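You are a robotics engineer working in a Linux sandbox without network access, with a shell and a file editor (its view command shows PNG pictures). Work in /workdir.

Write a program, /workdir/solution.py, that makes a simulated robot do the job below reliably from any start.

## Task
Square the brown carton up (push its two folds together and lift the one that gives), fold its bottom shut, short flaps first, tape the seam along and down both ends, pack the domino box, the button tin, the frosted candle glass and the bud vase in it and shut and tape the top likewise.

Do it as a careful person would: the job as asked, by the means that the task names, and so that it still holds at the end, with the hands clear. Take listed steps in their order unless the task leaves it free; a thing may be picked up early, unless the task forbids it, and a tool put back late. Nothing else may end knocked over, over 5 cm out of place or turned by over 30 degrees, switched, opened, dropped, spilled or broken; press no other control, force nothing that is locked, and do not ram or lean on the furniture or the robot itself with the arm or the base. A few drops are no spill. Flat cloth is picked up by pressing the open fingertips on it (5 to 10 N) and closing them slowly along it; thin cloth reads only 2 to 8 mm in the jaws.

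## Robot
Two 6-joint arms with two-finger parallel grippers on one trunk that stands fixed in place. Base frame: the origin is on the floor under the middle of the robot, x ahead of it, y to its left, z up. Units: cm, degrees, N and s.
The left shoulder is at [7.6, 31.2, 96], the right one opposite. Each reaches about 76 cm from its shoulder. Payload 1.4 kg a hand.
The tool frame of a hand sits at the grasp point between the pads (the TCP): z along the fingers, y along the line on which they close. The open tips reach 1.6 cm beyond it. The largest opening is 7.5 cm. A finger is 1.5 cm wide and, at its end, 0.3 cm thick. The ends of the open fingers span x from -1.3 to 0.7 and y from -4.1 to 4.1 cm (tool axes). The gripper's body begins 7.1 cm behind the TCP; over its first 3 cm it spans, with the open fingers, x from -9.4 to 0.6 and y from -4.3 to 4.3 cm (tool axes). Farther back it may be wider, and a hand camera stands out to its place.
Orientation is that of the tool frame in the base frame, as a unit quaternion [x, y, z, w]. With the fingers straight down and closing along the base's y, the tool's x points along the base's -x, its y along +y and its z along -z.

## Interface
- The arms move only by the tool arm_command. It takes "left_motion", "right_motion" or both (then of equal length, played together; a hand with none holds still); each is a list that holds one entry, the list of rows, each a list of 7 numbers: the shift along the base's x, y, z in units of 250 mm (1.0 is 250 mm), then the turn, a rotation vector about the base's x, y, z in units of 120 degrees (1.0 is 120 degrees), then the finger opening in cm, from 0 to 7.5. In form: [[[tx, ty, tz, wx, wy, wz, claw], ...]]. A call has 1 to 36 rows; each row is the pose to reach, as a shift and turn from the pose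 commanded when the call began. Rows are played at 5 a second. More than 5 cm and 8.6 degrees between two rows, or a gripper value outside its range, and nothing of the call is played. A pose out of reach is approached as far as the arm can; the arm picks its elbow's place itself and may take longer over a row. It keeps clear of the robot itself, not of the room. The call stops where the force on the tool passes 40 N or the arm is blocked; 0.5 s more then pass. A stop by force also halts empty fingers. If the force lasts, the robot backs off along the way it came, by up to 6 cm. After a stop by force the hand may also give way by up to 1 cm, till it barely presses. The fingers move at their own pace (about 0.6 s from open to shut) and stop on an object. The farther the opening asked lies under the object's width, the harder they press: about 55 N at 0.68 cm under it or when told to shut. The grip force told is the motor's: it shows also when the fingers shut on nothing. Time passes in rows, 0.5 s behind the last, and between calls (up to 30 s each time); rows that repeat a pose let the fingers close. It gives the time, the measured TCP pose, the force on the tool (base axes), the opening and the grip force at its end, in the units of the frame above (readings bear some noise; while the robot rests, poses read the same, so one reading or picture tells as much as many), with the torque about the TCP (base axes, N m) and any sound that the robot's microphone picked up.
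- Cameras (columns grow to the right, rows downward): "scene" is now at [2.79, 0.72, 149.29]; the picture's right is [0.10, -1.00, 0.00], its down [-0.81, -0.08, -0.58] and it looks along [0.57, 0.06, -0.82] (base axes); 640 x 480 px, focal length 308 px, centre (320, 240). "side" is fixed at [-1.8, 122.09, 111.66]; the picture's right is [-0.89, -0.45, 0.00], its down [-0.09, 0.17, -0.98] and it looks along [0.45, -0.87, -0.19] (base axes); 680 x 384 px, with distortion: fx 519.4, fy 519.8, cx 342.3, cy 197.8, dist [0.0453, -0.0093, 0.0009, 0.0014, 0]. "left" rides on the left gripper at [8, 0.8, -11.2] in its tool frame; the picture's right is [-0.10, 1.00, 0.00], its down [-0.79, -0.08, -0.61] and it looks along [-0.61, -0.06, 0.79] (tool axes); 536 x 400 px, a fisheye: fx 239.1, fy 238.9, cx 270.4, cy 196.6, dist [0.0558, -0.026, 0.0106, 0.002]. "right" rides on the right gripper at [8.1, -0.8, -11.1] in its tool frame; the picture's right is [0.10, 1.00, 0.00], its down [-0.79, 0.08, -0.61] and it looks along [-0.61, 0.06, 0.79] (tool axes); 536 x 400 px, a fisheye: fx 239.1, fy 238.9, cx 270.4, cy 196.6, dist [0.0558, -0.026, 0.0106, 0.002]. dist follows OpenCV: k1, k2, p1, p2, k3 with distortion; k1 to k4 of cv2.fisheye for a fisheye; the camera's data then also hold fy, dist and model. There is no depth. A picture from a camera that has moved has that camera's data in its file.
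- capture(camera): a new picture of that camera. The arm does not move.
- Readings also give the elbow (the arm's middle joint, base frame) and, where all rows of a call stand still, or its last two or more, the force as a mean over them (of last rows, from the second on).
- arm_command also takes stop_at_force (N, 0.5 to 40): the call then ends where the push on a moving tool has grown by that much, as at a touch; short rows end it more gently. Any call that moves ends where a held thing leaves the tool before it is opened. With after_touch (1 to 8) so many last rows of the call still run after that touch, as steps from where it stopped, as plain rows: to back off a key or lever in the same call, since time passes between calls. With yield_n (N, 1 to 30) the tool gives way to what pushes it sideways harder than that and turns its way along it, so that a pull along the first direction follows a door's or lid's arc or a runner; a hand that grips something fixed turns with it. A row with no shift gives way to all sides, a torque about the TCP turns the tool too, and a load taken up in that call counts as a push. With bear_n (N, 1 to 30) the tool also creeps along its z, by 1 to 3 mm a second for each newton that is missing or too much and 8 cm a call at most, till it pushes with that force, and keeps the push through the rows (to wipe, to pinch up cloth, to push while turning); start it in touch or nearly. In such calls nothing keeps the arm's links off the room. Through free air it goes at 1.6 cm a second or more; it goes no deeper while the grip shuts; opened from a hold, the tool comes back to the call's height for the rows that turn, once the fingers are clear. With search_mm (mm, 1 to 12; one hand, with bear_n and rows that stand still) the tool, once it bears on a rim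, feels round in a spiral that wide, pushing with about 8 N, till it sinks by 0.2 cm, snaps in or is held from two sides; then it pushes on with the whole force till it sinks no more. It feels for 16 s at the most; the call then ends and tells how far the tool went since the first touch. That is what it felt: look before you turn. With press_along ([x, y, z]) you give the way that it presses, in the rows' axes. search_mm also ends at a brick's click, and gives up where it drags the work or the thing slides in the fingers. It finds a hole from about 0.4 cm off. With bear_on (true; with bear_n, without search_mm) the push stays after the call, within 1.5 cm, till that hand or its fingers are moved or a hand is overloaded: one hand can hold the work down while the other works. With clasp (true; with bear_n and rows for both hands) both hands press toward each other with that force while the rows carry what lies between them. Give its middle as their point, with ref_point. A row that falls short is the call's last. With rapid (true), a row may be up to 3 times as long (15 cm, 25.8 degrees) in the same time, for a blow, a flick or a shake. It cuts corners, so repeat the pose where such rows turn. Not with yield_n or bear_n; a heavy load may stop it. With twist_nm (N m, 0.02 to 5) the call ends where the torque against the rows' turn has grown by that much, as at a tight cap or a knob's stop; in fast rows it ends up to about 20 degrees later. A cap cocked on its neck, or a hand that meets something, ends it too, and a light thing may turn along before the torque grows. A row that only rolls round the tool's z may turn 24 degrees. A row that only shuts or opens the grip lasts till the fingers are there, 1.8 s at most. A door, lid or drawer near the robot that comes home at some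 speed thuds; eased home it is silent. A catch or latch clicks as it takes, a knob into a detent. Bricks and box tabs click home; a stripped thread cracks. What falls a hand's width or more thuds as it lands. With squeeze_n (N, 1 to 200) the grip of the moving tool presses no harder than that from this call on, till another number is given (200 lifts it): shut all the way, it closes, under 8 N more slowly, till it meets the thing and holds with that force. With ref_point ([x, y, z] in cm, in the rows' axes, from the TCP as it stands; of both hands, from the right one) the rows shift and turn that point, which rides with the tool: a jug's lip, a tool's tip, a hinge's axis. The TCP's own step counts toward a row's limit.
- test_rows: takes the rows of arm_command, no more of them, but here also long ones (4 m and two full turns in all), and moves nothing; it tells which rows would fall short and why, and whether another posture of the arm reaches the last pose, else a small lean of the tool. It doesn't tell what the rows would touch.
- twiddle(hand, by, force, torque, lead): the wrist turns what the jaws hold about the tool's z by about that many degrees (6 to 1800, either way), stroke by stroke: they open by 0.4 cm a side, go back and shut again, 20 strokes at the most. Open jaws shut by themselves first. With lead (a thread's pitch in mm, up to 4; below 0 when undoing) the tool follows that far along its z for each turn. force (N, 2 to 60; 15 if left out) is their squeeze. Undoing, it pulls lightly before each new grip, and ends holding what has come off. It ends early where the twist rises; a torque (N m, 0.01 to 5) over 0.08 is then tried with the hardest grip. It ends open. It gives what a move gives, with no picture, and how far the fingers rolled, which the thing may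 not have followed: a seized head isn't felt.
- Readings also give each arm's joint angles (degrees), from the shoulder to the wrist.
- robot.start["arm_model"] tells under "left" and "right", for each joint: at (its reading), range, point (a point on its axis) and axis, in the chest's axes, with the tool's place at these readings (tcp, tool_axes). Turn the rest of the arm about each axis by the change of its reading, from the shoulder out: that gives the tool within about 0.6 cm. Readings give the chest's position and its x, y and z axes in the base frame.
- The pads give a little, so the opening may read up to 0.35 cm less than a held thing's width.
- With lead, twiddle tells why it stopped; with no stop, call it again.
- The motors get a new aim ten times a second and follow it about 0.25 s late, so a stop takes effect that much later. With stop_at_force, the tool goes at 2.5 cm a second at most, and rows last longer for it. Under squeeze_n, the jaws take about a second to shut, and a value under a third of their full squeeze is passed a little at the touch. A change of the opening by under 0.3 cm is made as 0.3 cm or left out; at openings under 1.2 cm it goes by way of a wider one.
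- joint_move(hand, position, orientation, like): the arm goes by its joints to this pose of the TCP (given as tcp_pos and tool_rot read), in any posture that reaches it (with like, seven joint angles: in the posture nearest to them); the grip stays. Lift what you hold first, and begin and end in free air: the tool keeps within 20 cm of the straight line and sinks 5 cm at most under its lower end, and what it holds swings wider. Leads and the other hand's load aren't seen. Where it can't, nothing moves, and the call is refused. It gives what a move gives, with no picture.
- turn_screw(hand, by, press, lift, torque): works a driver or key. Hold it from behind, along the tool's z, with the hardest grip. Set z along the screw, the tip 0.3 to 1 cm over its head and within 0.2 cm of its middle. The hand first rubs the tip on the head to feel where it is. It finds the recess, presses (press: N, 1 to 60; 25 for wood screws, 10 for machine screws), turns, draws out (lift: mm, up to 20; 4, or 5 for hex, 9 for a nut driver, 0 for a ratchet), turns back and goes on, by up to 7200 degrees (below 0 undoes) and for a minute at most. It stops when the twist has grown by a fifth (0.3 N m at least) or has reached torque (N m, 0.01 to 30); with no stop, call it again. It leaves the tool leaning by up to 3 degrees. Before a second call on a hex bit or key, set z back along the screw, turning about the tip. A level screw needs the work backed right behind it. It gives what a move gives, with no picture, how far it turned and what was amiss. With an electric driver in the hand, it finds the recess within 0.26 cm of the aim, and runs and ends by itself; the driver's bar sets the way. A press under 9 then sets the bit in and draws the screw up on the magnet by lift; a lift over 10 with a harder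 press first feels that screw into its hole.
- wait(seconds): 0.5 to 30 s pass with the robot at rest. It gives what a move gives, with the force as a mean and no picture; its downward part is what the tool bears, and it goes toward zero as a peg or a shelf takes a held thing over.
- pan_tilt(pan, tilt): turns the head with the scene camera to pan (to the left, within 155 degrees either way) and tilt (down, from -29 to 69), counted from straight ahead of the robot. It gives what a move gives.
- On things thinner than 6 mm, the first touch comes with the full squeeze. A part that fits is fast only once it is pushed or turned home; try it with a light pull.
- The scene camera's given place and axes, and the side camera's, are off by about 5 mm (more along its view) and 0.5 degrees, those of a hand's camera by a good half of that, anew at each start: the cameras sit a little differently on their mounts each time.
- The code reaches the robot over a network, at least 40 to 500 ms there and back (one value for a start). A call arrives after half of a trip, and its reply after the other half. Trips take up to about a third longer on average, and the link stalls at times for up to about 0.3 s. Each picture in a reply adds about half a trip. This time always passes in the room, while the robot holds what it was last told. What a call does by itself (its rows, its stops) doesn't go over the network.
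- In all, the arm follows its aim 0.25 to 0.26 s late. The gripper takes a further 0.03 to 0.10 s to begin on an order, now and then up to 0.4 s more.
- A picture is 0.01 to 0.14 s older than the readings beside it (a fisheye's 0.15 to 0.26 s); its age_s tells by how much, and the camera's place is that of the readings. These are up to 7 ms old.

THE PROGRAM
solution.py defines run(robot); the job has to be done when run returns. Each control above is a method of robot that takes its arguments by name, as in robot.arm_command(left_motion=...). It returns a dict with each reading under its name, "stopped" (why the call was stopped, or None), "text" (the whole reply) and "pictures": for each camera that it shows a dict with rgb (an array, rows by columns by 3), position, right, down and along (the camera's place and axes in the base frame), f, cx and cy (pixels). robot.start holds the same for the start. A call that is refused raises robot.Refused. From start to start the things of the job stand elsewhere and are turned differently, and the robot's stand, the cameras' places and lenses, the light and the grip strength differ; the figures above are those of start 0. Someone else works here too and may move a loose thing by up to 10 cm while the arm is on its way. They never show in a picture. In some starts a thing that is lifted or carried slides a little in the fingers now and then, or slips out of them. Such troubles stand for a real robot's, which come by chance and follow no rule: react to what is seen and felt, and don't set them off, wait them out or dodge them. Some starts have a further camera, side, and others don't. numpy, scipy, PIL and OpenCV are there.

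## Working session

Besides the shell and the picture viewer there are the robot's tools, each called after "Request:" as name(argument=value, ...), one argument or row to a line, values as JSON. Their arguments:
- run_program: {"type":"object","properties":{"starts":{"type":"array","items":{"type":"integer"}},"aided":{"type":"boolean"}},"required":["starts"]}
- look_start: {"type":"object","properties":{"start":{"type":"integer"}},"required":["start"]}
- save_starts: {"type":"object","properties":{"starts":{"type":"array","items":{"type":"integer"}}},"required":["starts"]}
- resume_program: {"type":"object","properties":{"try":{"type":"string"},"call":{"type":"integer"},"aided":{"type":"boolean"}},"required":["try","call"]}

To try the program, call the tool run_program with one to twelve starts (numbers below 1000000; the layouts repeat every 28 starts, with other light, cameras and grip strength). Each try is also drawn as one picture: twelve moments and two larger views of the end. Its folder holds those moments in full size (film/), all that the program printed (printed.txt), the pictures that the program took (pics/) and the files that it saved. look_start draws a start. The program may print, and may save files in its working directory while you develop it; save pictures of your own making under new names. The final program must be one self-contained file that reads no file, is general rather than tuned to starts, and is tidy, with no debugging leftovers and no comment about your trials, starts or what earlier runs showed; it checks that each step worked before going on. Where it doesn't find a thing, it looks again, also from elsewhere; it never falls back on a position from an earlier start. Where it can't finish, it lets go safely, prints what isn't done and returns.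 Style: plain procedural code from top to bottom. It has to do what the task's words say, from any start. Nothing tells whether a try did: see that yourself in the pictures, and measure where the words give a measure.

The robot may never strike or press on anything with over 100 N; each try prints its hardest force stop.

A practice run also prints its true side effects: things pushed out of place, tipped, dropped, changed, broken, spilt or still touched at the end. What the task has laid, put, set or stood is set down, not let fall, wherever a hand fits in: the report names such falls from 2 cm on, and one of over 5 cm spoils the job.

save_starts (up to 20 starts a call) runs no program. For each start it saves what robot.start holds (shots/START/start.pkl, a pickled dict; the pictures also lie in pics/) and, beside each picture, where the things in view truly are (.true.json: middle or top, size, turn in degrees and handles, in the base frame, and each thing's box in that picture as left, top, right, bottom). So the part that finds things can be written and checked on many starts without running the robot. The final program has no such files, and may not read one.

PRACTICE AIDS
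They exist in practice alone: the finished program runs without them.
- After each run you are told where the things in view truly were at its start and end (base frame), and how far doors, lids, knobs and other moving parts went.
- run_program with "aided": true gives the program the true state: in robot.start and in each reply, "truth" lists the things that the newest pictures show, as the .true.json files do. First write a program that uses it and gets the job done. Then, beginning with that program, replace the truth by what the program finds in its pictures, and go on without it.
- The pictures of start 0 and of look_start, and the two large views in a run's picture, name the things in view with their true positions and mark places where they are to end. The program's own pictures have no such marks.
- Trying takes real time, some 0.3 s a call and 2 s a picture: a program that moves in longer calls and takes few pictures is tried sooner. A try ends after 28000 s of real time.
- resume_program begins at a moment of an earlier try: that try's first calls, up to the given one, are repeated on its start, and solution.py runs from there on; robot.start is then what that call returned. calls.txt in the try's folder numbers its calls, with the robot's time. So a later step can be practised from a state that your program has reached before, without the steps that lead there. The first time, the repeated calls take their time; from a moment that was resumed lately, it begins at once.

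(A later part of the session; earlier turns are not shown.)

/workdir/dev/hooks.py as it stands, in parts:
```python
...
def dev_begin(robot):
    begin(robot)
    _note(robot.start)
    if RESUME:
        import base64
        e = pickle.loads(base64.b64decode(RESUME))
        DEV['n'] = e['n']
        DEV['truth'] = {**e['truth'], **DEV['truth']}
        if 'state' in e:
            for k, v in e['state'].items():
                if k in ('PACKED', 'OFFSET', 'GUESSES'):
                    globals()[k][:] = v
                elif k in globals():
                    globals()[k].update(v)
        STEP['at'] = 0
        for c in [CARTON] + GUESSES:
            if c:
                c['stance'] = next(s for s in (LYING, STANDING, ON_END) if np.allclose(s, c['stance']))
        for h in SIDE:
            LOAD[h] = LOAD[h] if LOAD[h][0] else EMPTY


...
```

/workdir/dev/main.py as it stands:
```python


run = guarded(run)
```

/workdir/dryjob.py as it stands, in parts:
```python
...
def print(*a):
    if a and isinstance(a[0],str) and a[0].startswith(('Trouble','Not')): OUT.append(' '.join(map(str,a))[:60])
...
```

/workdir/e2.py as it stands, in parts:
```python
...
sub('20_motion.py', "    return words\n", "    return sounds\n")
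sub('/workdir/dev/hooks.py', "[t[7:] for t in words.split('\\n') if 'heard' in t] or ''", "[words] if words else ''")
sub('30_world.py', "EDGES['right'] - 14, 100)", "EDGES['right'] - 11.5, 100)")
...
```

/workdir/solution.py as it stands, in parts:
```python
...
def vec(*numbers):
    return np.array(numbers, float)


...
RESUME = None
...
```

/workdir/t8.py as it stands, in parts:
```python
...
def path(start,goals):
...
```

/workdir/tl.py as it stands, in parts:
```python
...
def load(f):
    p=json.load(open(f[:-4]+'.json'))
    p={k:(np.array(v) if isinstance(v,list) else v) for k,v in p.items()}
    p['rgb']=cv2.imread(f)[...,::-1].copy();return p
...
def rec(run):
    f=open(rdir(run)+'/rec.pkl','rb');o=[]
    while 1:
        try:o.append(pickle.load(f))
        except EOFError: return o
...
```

```bash
cd /workdir && for r in runs/10[5-9]_start* runs/11[0-3]_start*; do echo "== $r: $(grep -v '^#' $r/log.txt | awk '/MARK bent/{f=1} /MARK 11/{f=0} f' | awk '/wall/{w=$2; fl=$6; bk=$5} /push/{printf "%s@%s(w%s b%s) ", fl, $3, w, bk} /Trouble/{printf "%s ", $0}' | cut -c1-330)"; done
```

```text
== runs/105_start31: 29@2.4(w84.4 b-2) 38@2.2(w89.9 b-2) 44@2.7(w94.2 b-2) 49@3.5(w95.2 b-3) 50@4.9(w95.3 b-3) 55@5.9(w95.3 b-4) 65@6.6(w94.0 b-4) 73@7.6(w91.5 b-4) 98@6.9(w87.4 b-3) 
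== runs/105_start40: 32@2.6(w88.0 b2) 38@3.3(w88.3 b2) 41@4.2(w88.4 b2) 46@4.9(w88.4 b1) 49@5.9(w88.5 b0) 51@7.1(w88.4 b0) 57@7.9(w86.8 b0) 60@9.0(w86.3 b0) 64@9.9(w86.5 b-1) 66@11.0(w86.6 b-1) 67@12.4(w86.6 b-1) 68@13.8(w86.7 b-0) 71@14.9(w86.6 b0) 
== runs/105_start44: 31@2.5(w87.0 b-4) 38@2.6(w90.9 b-4) 46@2.8(w91.8 b-5) 52@3.5(w93.7 b-5) 53@4.8(w94.3 b-5) 57@5.9(w93.6 b-5) 62@7.0(w92.7 b-4) 82@6.2(w88.9 b-4) Trouble: a pose was out of reach 
== runs/105_start5: 34@3.0(w85.8 b3) 38@3.5(w87.8 b3) 44@4.1(w88.1 b2) 48@5.0(w88.7 b1) 49@6.3(w88.9 b1) 54@7.1(w88.8 b-1) 58@8.2(w88.5 b-1) 66@8.9(w87.3 b-1) 90@7.2(w87.4 b-2) 
== runs/106_start30: 
== runs/107_start31: 27@2.3(w86.9 b-1) 36@2.3(w91.5 b-1) 43@2.7(w93.5 b-1) 49@3.5(w94.6 b-2) 50@4.9(w94.8 b-2) 54@6.0(w94.9 b-3) 57@7.2(w94.8 b-3) 68@7.8(w93.8 b-4) 98@6.7(w87.4 b-4) 
== runs/107_start5: 32@2.9(w84.4 b3) 38@3.5(w85.0 b3) 43@4.1(w85.5 b2) 44@5.4(w85.6 b2) 47@6.5(w85.8 b2) 48@7.6(w85.9 b0) 52@8.6(w86.1 b0) 57@9.5(w86.3 b0) 61@10.4(w86.4 b-0) 62@11.7(w86.5 b-0) 75@11.7(w87.0 b-0) 
== runs/108_start10: 
== runs/108_start14: 29@2.3(w85.4 b-2) 35@2.2(w93.1 b-2) 42@2.6(w94.6 b-2) 48@3.5(w94.9 b-2) 49@4.8(w95.1 b-2) 51@6.1(w95.1 b-3) 60@6.9(w94.3 b-3) 86@6.4(w92.4 b-3) 
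== runs/108_start7: 
== runs/108_start8: 27@2.7(w85.1 b-3) 37@2.6(w87.1 b-4) 46@2.9(w87.6 b-3) 50@3.9(w87.7 b-3) 52@5.1(w87.5 b-3) 56@6.3(w86.5 b-3) 56@7.7(w86.5 b-3) 57@9.1(w86.5 b-3) 58@10.6(w86.5 b-3) 59@11.9(w86.4 b-3) 62@13.0(w86.2 b-3) 64@14.4(w86.2 b-3) 64@15.8(w86.2 b-3) Trouble: a flap is stuck 28@2.5(w82.5 b-6) 35@2.5(w86.7 b-6) 44@2.8(w87.6 b-6) 51@3.5(w87.8
== runs/109_start10: 33@2.9(w84.2 b-2) 41@2.9(w85.9 b-2) 48@3.3(w85.9 b-2) 53@4.0(w86.3 b-2) 57@5.0(w86.5 b-2) 58@6.3(w86.5 b-2) 63@6.9(w86.4 b-2) 64@8.2(w86.5 b-2) 81@7.6(w87.2 b-3) 
== runs/109_start14: 27@2.6(w87.8 b-2) 34@2.7(w92.4 b-2) 41@3.0(w94.7 b-2) 48@3.6(w95.3 b-3) 50@4.9(w95.4 b-3) 60@5.6(w94.6 b-4) 82@5.3(w92.6 b-3) 
== runs/109_start7: Trouble: a pose was out of reach Trouble: a pose was out of reach 26@2.8(w84.0 b-2) 32@3.0(w89.4 b-2) 42@3.1(w90.7 b-2) 47@3.8(w91.5 b-2) 51@4.9(w91.9 b-2) 63@5.3(w91.9 b-2) 66@6.4(w91.7 b-3) 76@7.2(w88.8 b-3) 98@6.4(w87.4 b-3) 
== runs/109_start8: 28@2.5(w84.8 b-3) 36@2.5(w88.4 b-3) 44@2.8(w88.9 b-3) 50@3.7(w89.2 b-3) 59@4.2(w89.3 b-3) 66@5.1(w89.0 b-3) 68@6.4(w88.7 b-3) 77@7.0(w87.1 b-3) 
== runs/110_start10: 
== runs/111_start10: 
== runs/112_start1: 30@2.4(w88.3 b-2) 40@2.2(w90.7 b-2) 47@2.7(w92.0 b-2) 52@3.6(w92.4 b-2) 54@4.8(w92.2 b-2) 59@5.9(w90.9 b-3) 63@6.8(w89.5 b-4) 70@7.6(w86.9 b-4) 81@7.8(w87.3 b-4) 
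== runs/112_start10: 32@2.6(w86.9 b-2) 38@3.0(w88.3 b-2) 43@3.8(w88.3 b-2) 46@4.8(w88.4 b-2) 48@6.1(w88.4 b-2) 55@6.3(w87.0 b-2) 58@7.3(w86.9 b-2) 63@8.3(w86.8 b-2) 65@9.5(w86.9 b-2) 67@10.7(w86.8 b-2) 109@6.6(w87.4 b0) 
== runs/112_start15: 31@3.1(w82.8 b2) 36@3.8(w83.8 b2) 39@4.7(w84.3 b2) 43@5.5(w84.8 b1) 47@5.8(w85.0 b0) 49@7.1(w85.2 b0) 53@7.9(w85.1 b-0) 57@8.9(w85.1 b-0) 59@10.1(w85.2 b-1) 66@10.8(w85.8 b-1) 69@11.9(w85.9 b-1) 111@7.7(w87.2 b1) 
== runs/112_start19: Trouble: stopped in row 12 (left hand): the arm was blocked; the commanded pose is now the measured one 27@2.0(w84.6 b-4) 36@2.0(w89.4 b-5) 43@2.3(w93.4 b-6) 50@2.9(w94.9 b-6) 61@3.4(w94.5 b-6) 78@3.5(w90.7 b-6) 
== runs/112_start2: 29@2.6(w86.4 b-1) 36@2.4(w92.5 b-2) 43@2.8(w94.4 b-2) 48@3.6(w95.3 b-2) 52@4.6(w95.4 b-3) 53@5.9(w95.4 b-4) 65@6.2(w94.4 b-5) 87@5.6(w90.0 b-5) 
== runs/112_start9: Trouble: stopped in row 12 (left hand): the arm was blocked; the commanded pose is now the measured one Trouble: stopped in row 12 (left hand): the arm was blocked; the commanded pose is now the measured one Trouble: stopped in row 12 (left hand): the arm was blocked; the commanded pose is now the measured one Trouble: stopped i
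== runs/113_start10: 30@2.7(w87.8 b-2) 36@3.2(w89.5 b-2) 39@4.2(w89.6 b-2) 44@5.0(w89.6 b-2) 46@6.1(w89.6 b-2) 52@6.5(w88.6 b-3) 60@7.1(w88.5 b-3) 64@8.2(w88.3 b-3) 78@8.0(w87.3 b-2) 
== runs/113_start13: 
== runs/113_start15: 30@3.3(w87.5 b3) 34@3.9(w88.8 b2) 38@4.6(w89.0 b2) 41@5.8(w89.0 b2) 45@6.0(w88.7 b0) 48@7.1(w88.4 b0) 57@7.4(w87.3 b-0) 63@8.3(w86.5 b-0) 66@9.3(w86.6 b-0) 80@9.2(w87.2 b-1) 
== runs/113_start21: 30@2.4(w86.3 b-3) 33@3.3(w89.2 b-3) 35@4.4(w89.3 b-3) 46@4.8(w88.5 b-4) 46@6.1(w88.5 b-4) 53@6.7(w87.6 b-4) 56@7.9(w87.6 b-4) 60@9.0(w87.2 b-4) 62@10.3(w86.9 b-4) 66@11.4(w86.9 b-4) 68@12.8(w86.9 b-4) 70@14.1(w86.9 b-4) 71@15.6(w87.0 b-4) Trouble: a flap is stuck Trouble: a flap was missed Trouble: a flap was missed Trouble: a f
== runs/113_start26: 24@2.4(w84.5 b-2) 34@2.3(w88.7 b-2) 41@2.8(w90.6 b-3) 48@3.5(w91.1 b-3) 57@4.3(w91.3 b-3) 64@5.1(w91.0 b-3) 72@6.1(w88.6 b-3) 82@6.7(w87.4 b-4) 
== runs/113_start9: 25@2.5(w88.8 b-2) 31@2.6(w93.9 b-2) 41@2.9(w94.6 b-2) 48@3.6(w95.4 b-3) 48@4.9(w95.6 b-3) 51@6.2(w95.6 b-4) 68@6.1(w94.0 b-4) 95@5.2(w91.4 b-4) 
```

```bash
cd /workdir && cat > build.py <<'EOF'
"""build.py main.py [run call]...: solution.py = src + hooks + dev overrides + main; build.py final: src alone."""
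import sys, glob, pickle, base64, os, zlib
src = ''.join(open(f).read() for f in sorted(glob.glob('/workdir/src/*.py')))
if sys.argv[1] != 'final':
    res = []
    for run, n in zip(sys.argv[2::2], sys.argv[3::2]):
        d = '/workdir/runs/' + run
        d = d if os.path.isdir(d) else sorted(glob.glob(d + '*'))[0]
        f = open(d + '/rec.pkl', 'rb'); hit = None
        while True:
            try: e = pickle.load(f)
            except EOFError: break
            if e['n'] == int(n): hit = e
        assert hit, 'no such call'
        key = list(hit['r']['left_tcp_pos']) + list(hit['r']['right_tcp_pos']) + [hit['r']['time']]
        res.append((key, base64.b64encode(zlib.compress(pickle.dumps({k: hit[k] for k in ('n', 'aim', 'truth', 'state') if k in hit}))).decode()))
    src += open('/workdir/dev/hooks.py').read() + '\nRESUME = %r\n' % res + ''.join(open(f).read() for f in os.environ.get('EXTRA', '').split()) + open(sys.argv[1]).read()
open('/workdir/solution.py', 'w').write(src)
compile(src, 'solution.py', 'exec')
EOF
python - <<'EOF'
p='/workdir/dev/hooks.py'; s=open(p).read()
s=s.replace("""        import base64
        e = pickle.loads(base64.b64decode(RESUME))
""","""        import base64, zlib
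        key = vec(*robot.start['left_tcp_pos'], *robot.start['right_tcp_pos'], robot.start['time'])
        e = pickle.loads(zlib.decompress(base64.b64decode(min(RESUME, key=lambda r: np.linalg.norm(key - r[0]))[1])))
""")
open(p,'w').write(s)
EOF
grep -n "RESUME" *.py dev/*.py | grep -v solution | head; for r in 113_start21 112_start15 108_start8 112_start10 113_start9; do grep 'MARK bent' runs/$r/log.txt | head -1; done; cat ed.py; head -30 ns.py
```

```text
build.py:17:    src += open('/workdir/dev/hooks.py').read() + '\nRESUME = %r\n' % res + ''.join(open(f).read() for f in os.environ.get('EXTRA', '').split()) + open(sys.argv[1]).read()
dev/e12.py:2:    begin(robot, RESUME)
dev/e13.py:2:    begin(robot, RESUME)
dev/e14.py:24:    begin(robot, RESUME)
dev/e15.py:2:    begin(robot, RESUME)
dev/e4.py:2:    begin(robot, RESUME)
dev/e5.py:2:    begin(robot, RESUME)
dev/e6.py:2:    begin(robot, RESUME)
dev/e7.py:2:    begin(robot, RESUME)
dev/e8.py:2:    begin(robot, RESUME)
MARK bent 133 t=265
MARK bent 124 t=222
MARK bent 125 t=256
MARK bent 132 t=270
MARK bent 115 t=201
import re
def sub(path, old, new, count=1):
    path='/workdir/src/'+path if not path.startswith('/') else path
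    s=open(path).read()
    assert old in s, (path, old[:60])
    open(path,'w').write(s.replace(old,new,count))
def subfn(path, name, new):
    path='/workdir/src/'+path if not path.startswith('/') else path
    s=open(path).read()
    m=re.search(r'^def %s\(.*?(?=^def |^# -----|^[A-Z_]+ = |\Z)'%name, s, re.S|re.M)
    assert m, name
    last=m.end()==len(s)
    s=s[:m.start()]+(new.strip('\n')+'\n\n\n' if new else '')+s[m.end():]
    open(path,'w').write(s.rstrip('\n')+'\n')
"""offline namespace with the current src"""
import glob,json,pickle
exec(''.join(open(f).read() for f in sorted(glob.glob('/workdir/src/*.py'))))
from tl import rdir,load,pics,bgr,gam,pin,rec,truth,flat_of,mont
np.set_printoptions(suppress=True,linewidth=200,precision=2)
def rpose(r,h): return vec(*r[h+'_tcp_pos']),Rotation.from_quat(r[h+'_tool_rot']).as_matrix()
def gun_balls(p,R):
    pts=[(4.2+2.3*cos(a),0.9+2.3*sin(a),0,2.9) for a in range(0,360,45)]+[(u,-1.72,-0.7,1.8) for u in (-13.5,-11,-8,-5,-2)]
    pts+=[(14.1,-5.1,w,1.3) for w in (-1.7,0,1.7)]+[(12.9,-2.6,w,0.8) for w in (-1.7,1.7)]+[(10,-3,w,1.5) for w in (-1.7,1.5)]
    b=np.array(pts); b[:,:3]=p+(b[:,:3]-HANDLE)@(R@WORKING[1].T).T
    return b
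def balls(h,P): return np.vstack([hand_balls(h,*P[:2],P[2]),arm_balls(h,*P[:2])])
def bgap(a,b): return float((np.linalg.norm(a[:,None,:3]-b[None,:,:3],axis=2)-a[:,None,3]-b[None,:,3]).min())
```

```bash
cd /workdir && grep -v '^#' runs/113_start26/log.txt | cut -c1-200 | awk '/MARK 11/{f=1} f' | grep -v '^    look' | head -130
```

```text
MARK 11 shut_short_flaps  146 t=290
    see 6780/0.99 (1) [42.1 -2.4 86.6] turn 0.8 shear -2.0 flaps [-1.0, -2.0, 80.0, -1.0] ERR [ 0.1 -0.  -0.1] 0.2 max 0.4
     wall 87.2 bot -1 - 76 -0
     wall 87.3 bot -1 -2 69 7 [42.  -2.5 86.6] -1.9
    push -3.9 2.5 5.5 0.0
     wall 89.1 bot -1 -2 69 12 [42.  -2.4 86.7] 0.0
    push 6.1 2.7 5.6 0.0
     wall 88.7 bot -1 -2 69 18 [42.1 -2.3 86.8] 0.4
    push 14.9 3.1 5.5 0.0
     wall 88.8 bot -1 -2 69 25 [42.  -2.3 86.8] 0.4
    push 25.1 3.4 5.5 0.0
     wall 87.7 bot -1 -2 69 31 [42.2 -2.3 86.6] 0.4
    push 33.5 3.8 5.6 0.0
     wall 87.7 bot -1 -2 69 36 [42.3 -2.3 86.6] 0.4
    push 37.4 4.9 4.7 0.3
     wall 87.5 bot -1 -2 69 41 [42.3 -2.3 86.6] 0.4
    push 42.8 5.8 4.8 0.6
     wall 87.5 bot -1 -2 69 49 [42.3 -2.3 86.6] 0.4
    push 51.1 6.2 4.8 0.9
     wall 87.5 bot -1 -2 69 61 [42.3 -2.3 86.6] 0.4
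    push 63.4 6.2 4.8 1.3
     wall 87.0 bot -1 -2 69 74 [42.2 -2.  86.6] 0.4
    push 74.7 6.3 4.9 1.5
     wall 87.5 bot -1 -2 69 98 [42.3 -2.  86.6] 0.7
     wall 87.0 bot -1 -2 69 49 [42.3 -1.9 86.6] 0.4
MARK 11 shut_short_flaps  163 t=318
    see 6504/0.99 6267/0.99 (2) [42.4 -1.9 86.6] turn 2.8 shear -2.0 flaps [0.0, -2.0, 74.0, 50.0] ERR [ 0.1  0.1 -0.1] -0.3 max 0.5
     wall 87.0 bot -1 - 69 49
     wall 87.4 bot -1 -2 154 148 [42.3 -2.  86.6] 0.7
     wall 87.4 bot -1 -2 170 153 [42.4 -1.8 86.6] 1.1
     wall 86.7 bot -1 -1 147 169 [42.4 -2.7 86.6] 1.5
     wall 87.3 bot -1 -1 108 108 [42.5 -1.7 86.6] 3.7
MARK 11 shut_short_flaps  172 t=341
    see 6413/0.99 6335/0.99 (2) [42.6 -1.6 86.6] turn 5.8 shear -2.0 flaps [0.0, -3.0, 90.0, 96.0] ERR [0.  0.1 0.3] -0.3 max 1.1
     wall 87.3 bot -1 - 108 108
MARK 12 shut_long_flaps  173 t=341
    see 6425/0.99 (1) [42.6 -1.6 86.6] turn 5.6 shear -2.0 flaps [0.0, -3.0, 89.0, 96.0] ERR [0.1 0.1 0.3] -0.5 max 1.2
     wall 87.3 bot -1 - 108 108
     wall 87.4 bot 3 -1 101 101 [42.4 -1.9 86.7] 2.6
     wall 87.4 bot -1 -1 101 101 [47.8  0.3 86.8] 71.4
     wall 87.4 bot -1 -1 101 101 [47.6  0.6 86.6] 72.6
MARK 12 shut_long_flaps  181 t=363
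    see 4206/0.90 1981/0.49 (2) [47.4  0.6 86.6] turn 74.9 shear -2.0 flaps [-2.0, 2.0, 97.0, 98.0] ERR [-0.2  0.   0. ] 0.3 max 0.4
     wall 87.4 bot -1 -1 101 - [47.6  0.6 86.6] 72.6
     wall 87.4 bot 6 1 100 100 [47.5  0.6 86.6] 72.2
    push -2.6 2.3 5.6 0.0
     wall 87.4 bot 9 2 97 98 [47.6  0.7 86.7] 72.2
    push 3.9 3.0 5.7 0.0
     wall 87.4 bot 12 3 97 97 [47.6  0.7 86.7] 72.2
    push 8.7 3.9 5.7 0.0
     wall 87.4 bot 17 2 97 97 [47.6  0.8 86.7] 72.2
    push 15.0 4.7 5.6 0.0
     wall 87.4 bot 23 3 95 96 [47.6  0.7 86.8] 72.2
    push 23.8 5.1 5.7 0.0
     wall 87.4 bot 29 2 95 94 [47.6  0.8 86.7] 72.2
    push 32.4 5.5 5.4 0.0
     wall 87.4 bot 31 2 95 94 [47.6  0.8 86.6] 72.2
    push 34.9 6.8 4.7 0.4
     wall 87.4 bot 32 2 95 94 [47.6  0.8 86.6] 72.2
    push 35.8 8.2 4.2 0.9
     wall 87.4 bot 37 2 95 94 [47.6  0.8 86.6] 72.2
    push 41.6 9.0 5.1 1.1
     wall 87.4 bot 53 2 95 94 [47.6  0.8 86.6] 72.2
    push 57.0 8.6 5.0 1.3
     wall 87.4 bot 68 2 95 94 [47.6  0.8 86.6] 72.2
    push 69.6 8.5 5.0 1.5
     wall 87.4 bot 90 2 95 94 [47.6  0.8 86.6] 72.3
     wall 87.4 bot 46 2 95 94 [47.9  1.1 86.6] 72.3
MARK 12 shut_long_flaps  199 t=393
    see 4609/0.88 4289/0.71 (2) [47.8  1.  86.6] turn 74.7 shear -2.0 flaps [2.0, 50.0, 94.0, 96.0] ERR [-0.1 -0.  -0. ] 0.1 max 0.3
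     wall 87.4 bot 46 2 95 - [47.9  1.1 86.6] 72.3
     wall 87.4 bot 46 9 95 94 [47.9  1.1 86.6] 72.2
    push -2.6 2.3 5.5 0.0
     wall 87.4 bot 46 10 95 94 [47.8  0.8 86.8] 72.5
    push 5.0 2.9 5.9 0.0
     wall 87.4 bot 46 14 95 94 [47.8  0.8 86.9] 73.0
    push 11.3 3.6 5.8 0.0
     wall 87.4 bot 46 18 95 94 [47.7  1.  86.9] 73.3
    push 17.6 4.3 5.9 0.0
     wall 87.4 bot 46 24 95 94 [47.8  0.9 87. ] 72.5
    push 27.0 4.7 6.1 0.0
     wall 87.4 bot 46 32 95 94 [47.8  0.9 86.9] 72.5
    push 37.1 4.9 5.7 0.0
     wall 87.4 bot 46 33 95 94 [47.8  0.8 86.6] 72.6
    push 39.0 6.2 4.5 0.4
     wall 87.4 bot 46 33 95 94 [47.8  0.8 86.6] 72.6
    push 40.4 7.6 4.5 0.9
     wall 87.4 bot 46 33 95 94 [47.8  0.8 86.6] 72.6
    push 41.8 9.0 4.5 1.4
     wall 87.4 bot 46 34 95 94 [47.8  0.8 86.6] 72.6
    push 43.3 10.4 4.6 1.8
     wall 87.4 bot 46 44 95 94 [47.9  0.7 86.6] 72.2
    push 51.2 10.9 4.8 2.0
     wall 87.4 bot 46 63 95 94 [48.7  0.2 86.6] 71.3
    push 66.6 10.5 4.9 2.0
     wall 87.4 bot 46 69 95 94 [49.3 -0.7 86.6] 70.6
    push 74.0 11.1 5.1 2.0
     wall 87.4 bot 46 70 92 94 [49.3 -0.7 86.6] 70.7
     wall 87.4 bot 46 37 91 94 [48.5 -0.8 86.6] 72.6
MARK 12 shut_long_flaps  219 t=424
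    see 3915/0.89 3860/0.90 (2) [48.4 -0.8 86.6] turn 75.2 shear -2.0 flaps [38.0, 48.0, 87.0, 94.0] ERR [-0.1  0.1  0. ] 0.6 max 0.5
     wall 87.4 bot 46 37 91 - [48.5 -0.8 86.6] 72.6
MARK 13 seal  220 t=424
    see 3928/0.89 (1) [48.5 -0.8 86.6] turn 75.1 shear -2.0 flaps [39.0, 48.0, 87.0, 94.0] ERR [-0.1  0.1  0. ] 0.4 max 0.4
     wall 87.4 bot 46 37 91 - [48.5 -0.8 86.6] 72.6
hand sees tape gun 7.7 [ 0.2 -0.6  0. ] 0.8 [ 0.  -0.6 -0. ]
width tape gun 21.8
    red tape gun c=[43.8, -46.0, 76.9] y=4.0 t=0
MARK 13 seal  234 t=448
    see 3931/0.89 (1) [48.5 -0.8 86.6] turn 75.2 shear -2.0 flaps [39.0, 47.0, 87.0, 94.0] ERR [-0.1  0.1  0. ] 0.5 max 0.4
     wall 87.4 bot 46 37 91 - [48.5 -0.8 86.6] 72.6
hand sees tape gun 6.0 [ 0.4 -0.4  0. ] -0.8 [ 0.3 -0.5 -0. ]
width tape gun 21.8
    red tape gun c=[42.3, -43.5, 76.9] y=36.0 t=0
    see 3921/0.89 (1) [48.5 -0.8 86.6] turn 74.9 shear -2.0 flaps [39.0, 47.0, 87.0, 94.0] ERR [-0.1  0.1  0. ] 0.1 max 0.5
     wall 87.4 bot 46 37 91 - [48.5 -0.8 86.6] 72.6
     wall 87.4 bot 46 44 134 94 [46.  -2.5 86.7] 69.1
held 9.4 [46.2 -2.4 71.9 -2.  81.  46.5 90.8 90. ] [-2.2 -1.6 -3. ]
IN 
Trouble: the flaps do not lie shut
MARK 13 seal  260 t=516
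    see 3994/0.97 (1) [45.8 -2.3 86.6] turn 73.0 shear -2.0 flaps [39.0, 46.0, 87.0, 94.0] ERR [-0.1  0.1  0. ] 1.1 max 0.6
     wall 87.4 bot 46 37 95 - [45.9 -2.4 86.6] 69.9
hand sees tape gun 5.9 [ 0.1 -0.4  0. ] -0.8 [ 0.2 -0.3 -0. ]
width tape gun 21.9
    red tape gun c=[42.5, -43.5, 76.9] y=36.0 t=0
    see 4016/0.97 (1) [45.8 -2.3 86.6] turn 72.6 shear -2.0 flaps [38.0, 46.0, 87.0, 94.0] ERR [-0.1  0.1  0. ] 0.7 max 0.6
     wall 87.4 bot 46 37 95 - [45.9 -2.4 86.6] 69.9
     wall 87.4 bot 46 41 128 94 [43.4 -4.1 86.6] 67.8
held 8.8 [43.4 -3.9 70.8 -2.  90.  46.5 90.  90. ] [-2.4 -1.6 -1.9]
```

```bash
cd /workdir && cat > t13.py <<'EOF'
import sys,re,glob
for d in sys.argv[1:]:
    L=[l.rstrip() for l in open('runs/'+d+'/log.txt') if not l.startswith('#')]
    cur=None;out=[]
    for l in L:
        if l.startswith('MARK'):
            if cur and cur['p']: out.append(cur)
            cur=dict(m=l,p=[],w=[]) if 'shut_long' in l else None
        elif cur is not None:
            if l.strip().startswith('push'): cur['p'].append([float(x) for x in l.split()[1:]])
            elif l.strip().startswith('wall') and cur['p']: cur['w'].append(l)
            elif 'Trouble' in l: cur['t']=l
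    for c in out:
        top='20' in c['m'].split()[1]
        def ang(l):
            t=l.split(); i=t.index('top' if top else 'bot'); return t[i+1:i+3]
        def pos(l):
            m=re.search(r'\[(.*)\] (\S+)',l); return [float(x) for x in m.group(1).split()[:2]] if m else [0,0]
        a,b=pos(c['w'][0]),pos(c['w'][-2])
        print(d,'top' if top else 'bot','n',len(c['p']),'last',c['p'][-1],'maxF',max(p[1] for p in c['p']),'minlever',min(p[2] for p in c['p']),'pre',ang(c['w'][-3]),'max',ang(c['w'][-2]),'rest',ang(c['w'][-1]),'moved %.1f %.1f'%(b[0]-a[0],b[1]-a[1]),c.get('t',''))
EOF
python t13.py 109_start7 109_start14 109_start8 112_start1 112_start2 112_start19 113_start9 113_start10 113_start13 113_start15 113_start26
```

```text
Traceback (most recent call last):
  File "/workdir/t13.py", line 19, in <module>
    a,b=pos(c['w'][0]),pos(c['w'][-2])
                           ~~~~~~^^^^
IndexError: list index out of range
```

```bash
cd /workdir && sed -i "s/if cur and cur\['p'\]: out/if cur and len(cur['w'])>2: out/" t13.py && python t13.py 109_start7 109_start14 109_start8 112_start1 112_start2 112_start19 113_start9 113_start10 113_start13 113_start15 113_start26;  grep -v '^#' runs/113_start13/log.txt | cut -c1-170 | awk '/MARK 10/{f=1} /MARK 12/{f=0} f' | head -70
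```

```text
109_start7 bot n 10 last [69.4, 7.0, 5.1, 0.7] maxF 7.1 minlever 4.3 pre ['70', '6'] max ['90', '6'] rest ['47', '1'] moved 0.0 0.1 
109_start7 bot n 10 last [69.1, 7.0, 4.6, 1.3] maxF 7.8 minlever 4.5 pre ['47', '71'] max ['47', '90'] rest ['47', '47'] moved -0.1 -0.3 
109_start7 top n 9 last [72.3, 6.8, 4.9, 0.8] maxF 6.8 minlever 4.9 pre ['4', '79'] max ['3', '90'] rest ['1', '46'] moved 0.0 0.0 
109_start7 top n 11 last [83.2, 6.7, 4.8, 0.9] maxF 7.2 minlever 4.8 pre ['90', '46'] max ['90', '46'] rest ['49', '46'] moved 0.1 0.0 
109_start14 bot n 11 last [69.2, 8.6, 4.5, 2.0] maxF 9.1 minlever 4.5 pre ['67', '4'] max ['90', '4'] rest ['46', '1'] moved 0.0 0.2 
109_start14 bot n 12 last [73.1, 9.6, 5.0, 2.0] maxF 9.8 minlever 4.3 pre ['46', '66'] max ['46', '69'] rest ['46', '34'] moved 0.2 -0.5 
109_start14 top n 9 last [69.0, 7.6, 5.5, 0.0] maxF 7.6 minlever 5.5 pre ['6', '70'] max ['5', '90'] rest ['1', '45'] moved 0.0 0.0 
109_start14 top n 11 last [81.7, 6.9, 4.9, 1.4] maxF 7.7 minlever 4.1 pre ['90', '45'] max ['90', '45'] rest ['48', '45'] moved 0.0 0.0 
109_start8 bot n 10 last [72.2, 6.6, 4.9, 0.7] maxF 6.6 minlever 4.9 pre ['72', '3'] max ['90', '3'] rest ['47', '1'] moved 0.1 0.1 
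109_start8 bot n 12 last [73.2, 9.6, 4.8, 2.0] maxF 9.9 minlever 4.2 pre ['46', '68'] max ['46', '84'] rest ['46', '41'] moved 0.0 -0.5 
109_start8 top n 9 last [73.6, 7.1, 5.1, 0.3] maxF 7.1 minlever 5.1 pre ['3', '76'] max ['2', '90'] rest ['1', '45'] moved 0.0 0.0 
109_start8 top n 12 last [78.2, 9.0, 4.2, 2.0] maxF 9.5 minlever 4.2 pre ['81', '45'] max ['90', '45'] rest ['47', '45'] moved 0.0 0.0 
112_start1 bot n 10 last [74.1, 6.4, 4.9, 0.7] maxF 6.4 minlever 4.9 pre ['75', '6'] max ['90', '6'] rest ['47', '2'] moved 0.0 0.1 
112_start1 bot n 12 last [74.6, 9.4, 4.2, 2.0] maxF 9.4 minlever 4.2 pre ['47', '77'] max ['47', '90'] rest ['47', '46'] moved -0.5 0.0 
112_start1 top n 8 last [73.4, 5.2, 5.3, 0.0] maxF 5.2 minlever 5.3 pre ['2', '76'] max ['2', '90'] rest ['1', '46'] moved 0.0 0.0 
112_start1 top n 11 last [83.8, 6.7, 4.9, 0.6] maxF 7.2 minlever 4.9 pre ['89', '46'] max ['90', '46'] rest ['48', '46'] moved 0.0 0.0 
112_start2 bot n 11 last [71.9, 8.2, 4.8, 1.6] maxF 8.2 minlever 4.7 pre ['73', '5'] max ['90', '5'] rest ['46', '1'] moved 0.0 0.0 
112_start2 bot n 11 last [79.8, 7.2, 4.9, 0.7] maxF 7.3 minlever 4.9 pre ['46', '82'] max ['46', '90'] rest ['46', '46'] moved 0.0 0.0 
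112_start2 top n 8 last [71.5, 5.3, 5.4, 0.0] maxF 5.3 minlever 5.4 pre ['2', '74'] max ['2', '90'] rest ['2', '45'] moved 0.0 -0.1 
112_start2 top n 11 last [77.9, 7.4, 4.8, 1.1] maxF 7.6 minlever 4.8 pre ['83', '45'] max ['90', '45'] rest ['46', '44'] moved 0.1 0.0 
112_start19 bot n 10 last [69.3, 7.0, 5.2, 0.1] maxF 7.0 minlever 5.2 pre ['80', '4'] max ['90', '4'] rest ['46', '2'] moved 0.1 0.4 
112_start19 bot n 10 last [69.0, 7.0, 4.7, 1.0] maxF 7.8 minlever 4.7 pre ['46', '69'] max ['46', '90'] rest ['46', '46'] moved -0.5 -0.1 
112_start19 top n 9 last [74.4, 6.5, 5.0, 0.3] maxF 7.1 minlever 5.0 pre ['4', '78'] max ['3', '90'] rest ['2', '46'] moved 0.0 0.0 
112_start19 top n 12 last [76.8, 9.1, 5.0, 1.4] maxF 9.2 minlever 3.8 pre ['90', '46'] max ['90', '46'] rest ['48', '46'] moved 0.1 -0.1 
113_start9 bot n 11 last [69.6, 8.5, 4.7, 1.4] maxF 8.5 minlever 4.7 pre ['71', '5'] max ['90', '4'] rest ['46', '1'] moved 0.1 0.1 
113_start9 bot n 12 last [73.3, 9.6, 4.8, 2.0] maxF 9.6 minlever 4.5 pre ['46', '71'] max ['46', '90'] rest ['46', '45'] moved 0.0 -0.6 
113_start9 top n 8 last [70.0, 5.9, 5.1, 0.4] maxF 5.9 minlever 5.1 pre ['3', '71'] max ['2', '90'] rest ['1', '45'] moved 0.0 0.0 
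113_start9 top n 11 last [69.0, 8.6, 5.1, 1.0] maxF 8.6 minlever 4.4 pre ['70', '45'] max ['90', '45'] rest ['46', '45'] moved 0.0 0.0 
113_start10 bot n 10 last [81.0, 5.5, 4.9, 0.7] maxF 6.0 minlever 4.9 pre ['78', '1'] max ['90', '1'] rest ['46', '-3'] moved 0.0 0.0 
113_start10 bot n 10 last [77.2, 6.0, 5.0, 0.3] maxF 6.4 minlever 5.0 pre ['46', '78'] max ['46', '90'] rest ['46', '46'] moved 0.0 -0.1 
113_start10 top n 9 last [78.2, 5.5, 4.9, 0.8] maxF 5.5 minlever 4.9 pre ['2', '81'] max ['2', '90'] rest ['2', '46'] moved 0.0 0.0 
113_start10 top n 9 last [69.8, 5.4, 5.5, 0.0] maxF 6.0 minlever 5.1 pre ['67', '46'] max ['90', '46'] rest ['46', '46'] moved 0.1 0.1 
113_start13 bot n 11 last [77.1, 7.5, 4.7, 0.9] maxF 7.9 minlever 4.7 pre ['82', '2'] max ['90', '2'] rest ['47', '0'] moved 0.1 0.1 
113_start13 bot n 11 last [72.4, 8.2, 4.6, 1.9] maxF 8.7 minlever 4.6 pre ['47', '70'] max ['47', '90'] rest ['47', '46'] moved 0.0 -0.3 
113_start13 top n 9 last [75.2, 6.2, 5.0, 0.5] maxF 6.2 minlever 5.0 pre ['2', '79'] max ['2', '90'] rest ['2', '46'] moved 0.0 0.0 
113_start13 top n 11 last [79.0, 7.3, 4.6, 1.1] maxF 7.9 minlever 4.6 pre ['86', '46'] max ['90', '46'] rest ['47', '46'] moved 0.1 0.2 
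113_start15 bot n 9 last [68.6, 5.5, 4.9, 0.5] maxF 5.7 minlever 4.9 pre ['67', '5'] max ['90', '5'] rest ['46', '1'] moved 0.0 0.0 
113_start15 bot n 10 last [78.4, 5.8, 4.6, 0.9] maxF 6.4 minlever 4.6 pre ['46', '81'] max ['46', '90'] rest ['46', '46'] moved -0.1 0.1 
113_start15 top n 8 last [74.7, 4.5, 4.9, 0.7] maxF 4.5 minlever 4.9 pre ['1', '78'] max ['1', '90'] rest ['1', '45'] moved 0.0 0.0 
113_start15 top n 10 last [79.1, 5.7, 5.1, 0.2] maxF 5.9 minlever 5.1 pre ['76', '45'] max ['90', '45'] rest ['45', '45'] moved 0.2 0.1 
113_start26 bot n 11 last [69.6, 8.5, 5.0, 1.5] maxF 9.0 minlever 4.2 pre ['68', '2'] max ['90', '2'] rest ['46', '2'] moved 0.0 0.1 
113_start26 bot n 13 last [74.0, 11.1, 5.1, 2.0] maxF 11.1 minlever 4.5 pre ['46', '69'] max ['46', '70'] rest ['46', '37'] moved 1.5 -1.5 
MARK 10 open_carton  73 t=125
    see 8051/0.98 (1) [ 47.4 -13.   74.3] turn -1.7 shear -88.7 flaps [0.0, 0.0, 0.0, 0.0] ERR [-0.6  0.4 -0.3] -0.3 max 0.8
     wall 2.0 bot - 0 - -0 [ 47.9 -13.5  74.7] 88.5
    see 8053/0.98 (1) [ 47.4 -13.   74.3] turn -1.7 shear -88.7 flaps [0.0, 0.0, 0.0, 0.0] ERR [-0.6  0.4 -0.3] -0.3 max 0.8
     wall 2.0 bot - 0 - -0 [ 47.9 -13.5  74.7] 88.5
     wall 25.0 bot 0 - 0 -0 [ 47.7 -10.6  77.6] 89.2
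     wall 87.4 bot - - 0 -0 [47.9 -4.5 82. ] -90.0
     wall 43.0 bot 0 - 0 -0 [48.  -9.6 79.5] -90.0
MARK 10 open_carton  84 t=155
    see 8904/0.91 7557/0.04 (2) [ 47.4 -10.   78.1] turn -0.6 shear -58.8 flaps [0.0, 0.0, 0.0, 0.0] ERR [-0.7  0.4  0. ] -0.8 max 0.9
     wall 30.8 bot - 0 - -0 [ 48.  -10.5  78.2] -90.0
     wall 30.9 bot 0 -0 0 -0 [ 48.6 -10.4  78.2] -89.1
     wall 24.2 bot 0 -6 0 -0 [49.2 -9.9 83.7] -74.3
     wall 24.0 bot 0 -7 0 -0 [49.2 -9.9 83.7] -74.4
     wall 38.7 bot 0 -4 0 -0 [40.2 -5.4 88.1] -48.2
     wall 38.7 bot 0 0 0 -0 [41.3 -5.1 86.9] -48.5
     wall 38.1 bot 0 -1 -1 -0 [41.3 -5.1 86.8] -48.7
     wall 44.1 bot -5 -4 -1 -0 [42.2 -2.8 87. ] -43.4
     wall 46.0 bot -7 -5 -1 -0 [42.  -2.6 86.9] -43.1
     wall 123.9 bot -1 -0 -1 -0 [43.1 -2.7 86.7] 33.6
     wall 79.5 bot -1 -5 -1 -0 [42.2 -1.6 87. ] -9.8
IN open_carton:1594 bend_walls:989 grip:302
Trouble: a pose was out of reach
MARK 10 open_carton  101 t=199
    see 8577/0.96 8657/0.91 7330/0.42 (3) [41.7 -0.8 86.6] turn 1.5 shear -15.1 flaps [0.0, 0.0, 1.0, 0.0] ERR [-0.2  0.4 -0. ] -1.2 max 0.6
     wall 73.7 bot -0 - -1 0
     wall 72.3 bot -0 0 -1 0 [42.2 -1.1 86.7] -14.3
     wall 83.5 bot -0 -6 4 0 [42.6 -3.2 87. ] -4.1
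     wall 84.5 bot -0 -5 19 0 [42.6 -3.5 87.1] -3.4
     wall 85.1 bot -0 -4 29 0 [42.7 -3.5 87.2] -2.6
     wall 85.4 bot -0 -4 38 0 [42.8 -3.6 87.2] -2.6
     wall 86.1 bot -0 -4 46 0 [42.8 -3.7 87.2] -2.2
     wall 79.8 bot -1 -5 20 0 [42.4 -2.9 87.2] -7.9
     wall 83.2 bot -1 -4 25 0 [42.5 -3.2 87. ] -5.6
    push 24.5 2.4 5.8 0.0
     wall 88.1 bot -1 -4 33 0 [42.5 -4.  86.9] -0.7
    push 36.7 2.4 5.8 0.0
     wall 89.3 bot -1 -5 43 0 [42.5 -4.2 86.8] 0.4
    push 48.1 2.5 5.9 0.0
     wall 90.3 bot -1 -6 50 0 [42.6 -4.3 86.8] 1.5
    push 55.7 3.0 6.0 0.0
     wall 90.4 bot -1 -6 58 0 [42.6 -4.3 86.8] 1.9
    push 61.8 3.8 5.9 0.0
     wall 89.2 bot -1 -6 64 0 [42.7 -4.2 86.7] 0.4
    push 66.4 4.8 5.8 0.0
     wall 87.0 bot -1 -6 72 0 [42.8 -3.8 86.7] -1.9
    push 71.2 5.7 5.6 0.0
     wall 87.2 bot -1 -7 77 0 [42.7 -4.  86.6] -1.9
    push 76.7 6.5 5.6 0.0
     wall 84.8 bot -1 -6 42 0 [42.6 -3.5 86.8] -4.1
     wall 86.9 bot -2 -6 125 0 [42.7 -3.2 86.7] -1.5
     wall 87.0 bot -2 -6 73 0 [42.7 -3.2 86.7] -1.1
MARK 10 open_carton  131 t=260
    see 7774/0.99 8490/0.95 7743/0.98 (3) [42.4 -2.8 86.6] turn 1.9 shear -2.0 flaps [0.0, -3.0, 83.0, 1.0] ERR [-0.4  0.4 -0.1] 0.4 max 0.9
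     wall 87.0 bot -2 -4 73 0
MARK 11 shut_short_flaps  132 t=260
    see 8501/0.96 (1) [42.4 -2.8 86.6] turn 1.3 shear -2.0 flaps [0.0, -3.0, 83.0, 1.0] ERR [-0.4  0.4 -0.1] -0.2 max 0.9
     wall 87.0 bot -2 -4 73 0
     wall 87.0 bot -2 -4 73 10 [42.7 -3.3 86.7] -1.5
    push -6.3 2.8 5.5 0.0
     wall 87.0 bot -2 -4 73 15 [42.7 -3.4 86.8] -1.5
    push 1.9 3.3 5.6 0.0
     wall 87.0 bot -2 -4 66 22 [42.7 -3.4 87. ] -1.5
    push 11.9 3.5 5.6 0.0
     wall 86.6 bot -2 -4 65 29 [42.8 -3.4 86.6] -1.9
    push 23.2 3.6 5.9 0.0
     wall 86.6 bot -2 -4 65 41 [42.8 -3.4 86.6] -1.9
    push 35.6 3.6 5.7 0.0
     wall 86.6 bot -2 -4 65 52 [42.8 -3.4 86.6] -1.9
    push 47.0 3.7 5.6 0.0
```

```bash
cd /workdir && for r in 109_start7 109_start14 109_start8 112_start1 112_start2 112_start19 113_start9 113_start10 113_start13 113_start15; do for k in 13 21; do echo -n "$r $k: "; grep -v '^#' runs/$r/log.txt | grep -A2 "MARK $k " | sed -n 2,3p | grep -o 'flaps \[[^]]*\]\|bot.*' | tr '\n' ' '; echo; done; done; grep -E '^held|^roller|^tape|^Trouble|^MARK (13|21)' runs/113_start10/log.txt runs/113_start15/log.txt runs/113_start9/log.txt runs/113_start13/log.txt | cut -c10-170
```

```text
109_start7 13: flaps [47.0, 50.0, 90.0, 93.0] bot 47 - 92 - 
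109_start7 21: flaps [48.0, 48.0, 85.0, 92.0] 
109_start14 13: flaps [43.0, 49.0, 87.0, 96.0] bot 46 34 90 - [47.3  1.  86.6] 77.2 
109_start14 21: flaps [48.0, 48.0, 84.0, 92.0] bot - - - - top - 45 - 88 [44.1  4.  79.2] 80.6 
109_start8 13: flaps [44.0, 47.0, 88.0, 92.0] bot 46 41 92 - [46.7 -0.2 86.6] 73.3 
109_start8 21: flaps [48.0, 48.0, 85.0, 90.0] 
112_start1 13: flaps [47.0, 49.0, 91.0, 93.0] bot 47 - 91 - 
112_start1 21: flaps [48.0, 47.0, 84.0, 91.0] bot - - - - top - 46 - 88 [43.   2.3 79.2] 80.7 
112_start2 13: flaps [49.0, 46.0, 87.0, 92.0] bot 46 46 90 - [45.8  0.6 86.6] 75.3 
112_start2 21: flaps [48.0, 46.0, 84.0, 90.0] bot - - - - top - 44 - 87 [44.8  2.9 79.2] 79.5 
112_start19 13: flaps [46.0, 49.0, 87.0, 91.0] bot 46 46 89 91 
112_start19 21: flaps [49.0, 48.0, 83.0, 81.0] 
113_start9 13: flaps [49.0, 46.0, 88.0, 97.0] bot 46 45 90 - [46.   0.1 86.6] 74.6 
113_start9 21: flaps [48.0, 46.0, 84.0, 92.0] bot - - - - top - 45 - 88 [43.7  2.5 79.2] 79.1 
113_start10 13: flaps [48.0, 47.0, 86.0, 90.0] bot 46 46 89 - [46.  -0.1 86.6] 75.3 
113_start10 21: flaps [48.0, 47.0, 82.0, 90.0] 
113_start13 13: flaps [49.0, 48.0, 89.0, 94.0] bot 47 46 90 - [47.2 -0.3 86.6] 71.8 
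113_start13 21: flaps [49.0, 48.0, 85.0, 91.0] 
113_start15 13: flaps [47.0, 49.0, 86.0, 91.0] bot 46 46 88 - [44.6  0.2 86.6] 78.0 
113_start15 21: flaps [47.0, 48.0, 84.0, 89.0] bot - - - - top - 45 - - [43.   2.3 79.2] 84.0 
start10/log.txt:Trouble: a flap was missed
start10/log.txt:MARK 13 seal  217 t=434
start10/log.txt:MARK 13 seal  231 t=458
start10/log.txt:held 8.4 [45.9 -0.2 77.1 -4.6 90.  90.  90.  90. ] [ 0.1  0.1 -0.8]
start10/log.txt:roller [ 3.7 -1.2] 4.2
start10/log.txt:Trouble: the roller has left the seam
start10/log.txt:MARK 13 seal  284 t=585
start10/log.txt:tape 9989989999898898989889988999986555555555555555555
start10/log.txt:MARK 13 seal  299 t=610
start10/log.txt:tape 9999899888999999998899888899986555555555555555555
start10/log.txt:held 8.9 [47.  -0.8 80.3 -4.6 90.  90.  96.8 90. ] [-0.1 -0.5 -0.4]
start10/log.txt:roller [ 0.7 -1.1] 7.6
start10/log.txt:MARK 13 seal  366 t=758
start10/log.txt:tape 9989999888889989999989988999999999999999999988779
start10/log.txt:MARK 21 seal  573 t=1206
start10/log.txt:held 7.2 [44.2  0.  75.6 -4.6 90.  90.  90.  90. ] [0.1 0.  0. ]
start10/log.txt:roller [ 0.9 -0.9] 5.7
start10/log.txt:MARK 21 seal  637 t=1352
start10/log.txt:tape 9999999999898888998999999999999999999999999999999
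start15/log.txt:Trouble: the frosted candle glass is not where it was
start15/log.txt:Trouble: the frosted candle glass is not where it was
start15/log.txt:MARK 13 seal  225 t=406
start15/log.txt:MARK 13 seal  239 t=426
start15/log.txt:held 7.1 [44.2  0.5 78.8 -2.  90.  90.  90.  90. ] [-0.1  0.2 -0.8]
start15/log.txt:roller [ 1.7 -2.9] 2.8
start15/log.txt:MARK 13 seal  303 t=559
start15/log.txt:tape 7988888889998777888888888888888888888989998999988
start15/log.txt:MARK 21 seal  492 t=919
start15/log.txt:held 5.4 [42.7  2.4 83.6 -2.  90.  90.  90.  90. ] [ 0.1  0.1 -0.4]
start15/log.txt:roller [ 1.7 -2.7] 4.1
start15/log.txt:MARK 21 seal  557 t=1052
start15/log.txt:tape 9999988888888888888999978889988998555555555999998
start15/log.txt:MARK 21 seal  572 t=1073
start15/log.txt:tape 9989999888888888888888888888889998555555555999998
start15/log.txt:held 5.6 [42.9  2.3 83.4 -2.  90.  90.  90.  90. ] [ 0.1 -0.1 -0.9]
start15/log.txt:roller [ 1.9 -3.2] 3.7
start15/log.txt:Trouble: the roller has left the seam
start15/log.txt:MARK 21 seal  624 t=1184
start15/log.txt:tape 9988888888888889988899887778899889989889999999999
start9/log.txt:MARK 13 seal  213 t=367
start9/log.txt:MARK 13 seal  227 t=388
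start9/log.txt:held 8.6 [46.1  0.4 76.8 -2.  90.  90.  90.  90. ] [-0.1  0.1 -0.8]
start9/log.txt:roller [-0.3  0.5] 9.0
start9/log.txt:MARK 13 seal  291 t=518
start9/log.txt:tape 7999889999999999999999999999999999999999999999989
start9/log.txt:MARK 21 seal  483 t=874
start9/log.txt:held 8.0 [44.   2.6 77.6 -2.  90.  90.  90.  90. ] [ 0.2  0.  -0.2]
start9/log.txt:roller [-0.5  0.3] 8.1
start9/log.txt:MARK 21 seal  550 t=1007
start9/log.txt:tape 9999899999999988888899999999999999999999999999999
start13/log.txt:Trouble: a pose was out of reach
start13/log.txt:MARK 13 seal  203 t=392
start13/log.txt:MARK 13 seal  217 t=415
start13/log.txt:held 9.1 [46.4  0.1 72.8 -2.  90.8 90.  87.8 90. ] [-0.2  0.1 -1.5]
start13/log.txt:roller [ 0.1 -0.2] 7.8
start13/log.txt:MARK 13 seal  284 t=558
start13/log.txt:tape 8998889888888888888988888888888888998899999999988
start13/log.txt:Trouble: stopped in row 5 (left hand): the held thing left the tool; the commanded pose is now the measured one
start13/log.txt:MARK 21 seal  477 t=944
start13/log.txt:held 8.5 [45.9  1.9 75.3 -2.  90.  90.  90.  90. ] [0.1 0.1 0.2]
start13/log.txt:roller [ 0.  -0.4] 6.1
start13/log.txt:MARK 21 seal  543 t=1088
start13/log.txt:tape 9998888888888888888888888888899999999999999999999
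```

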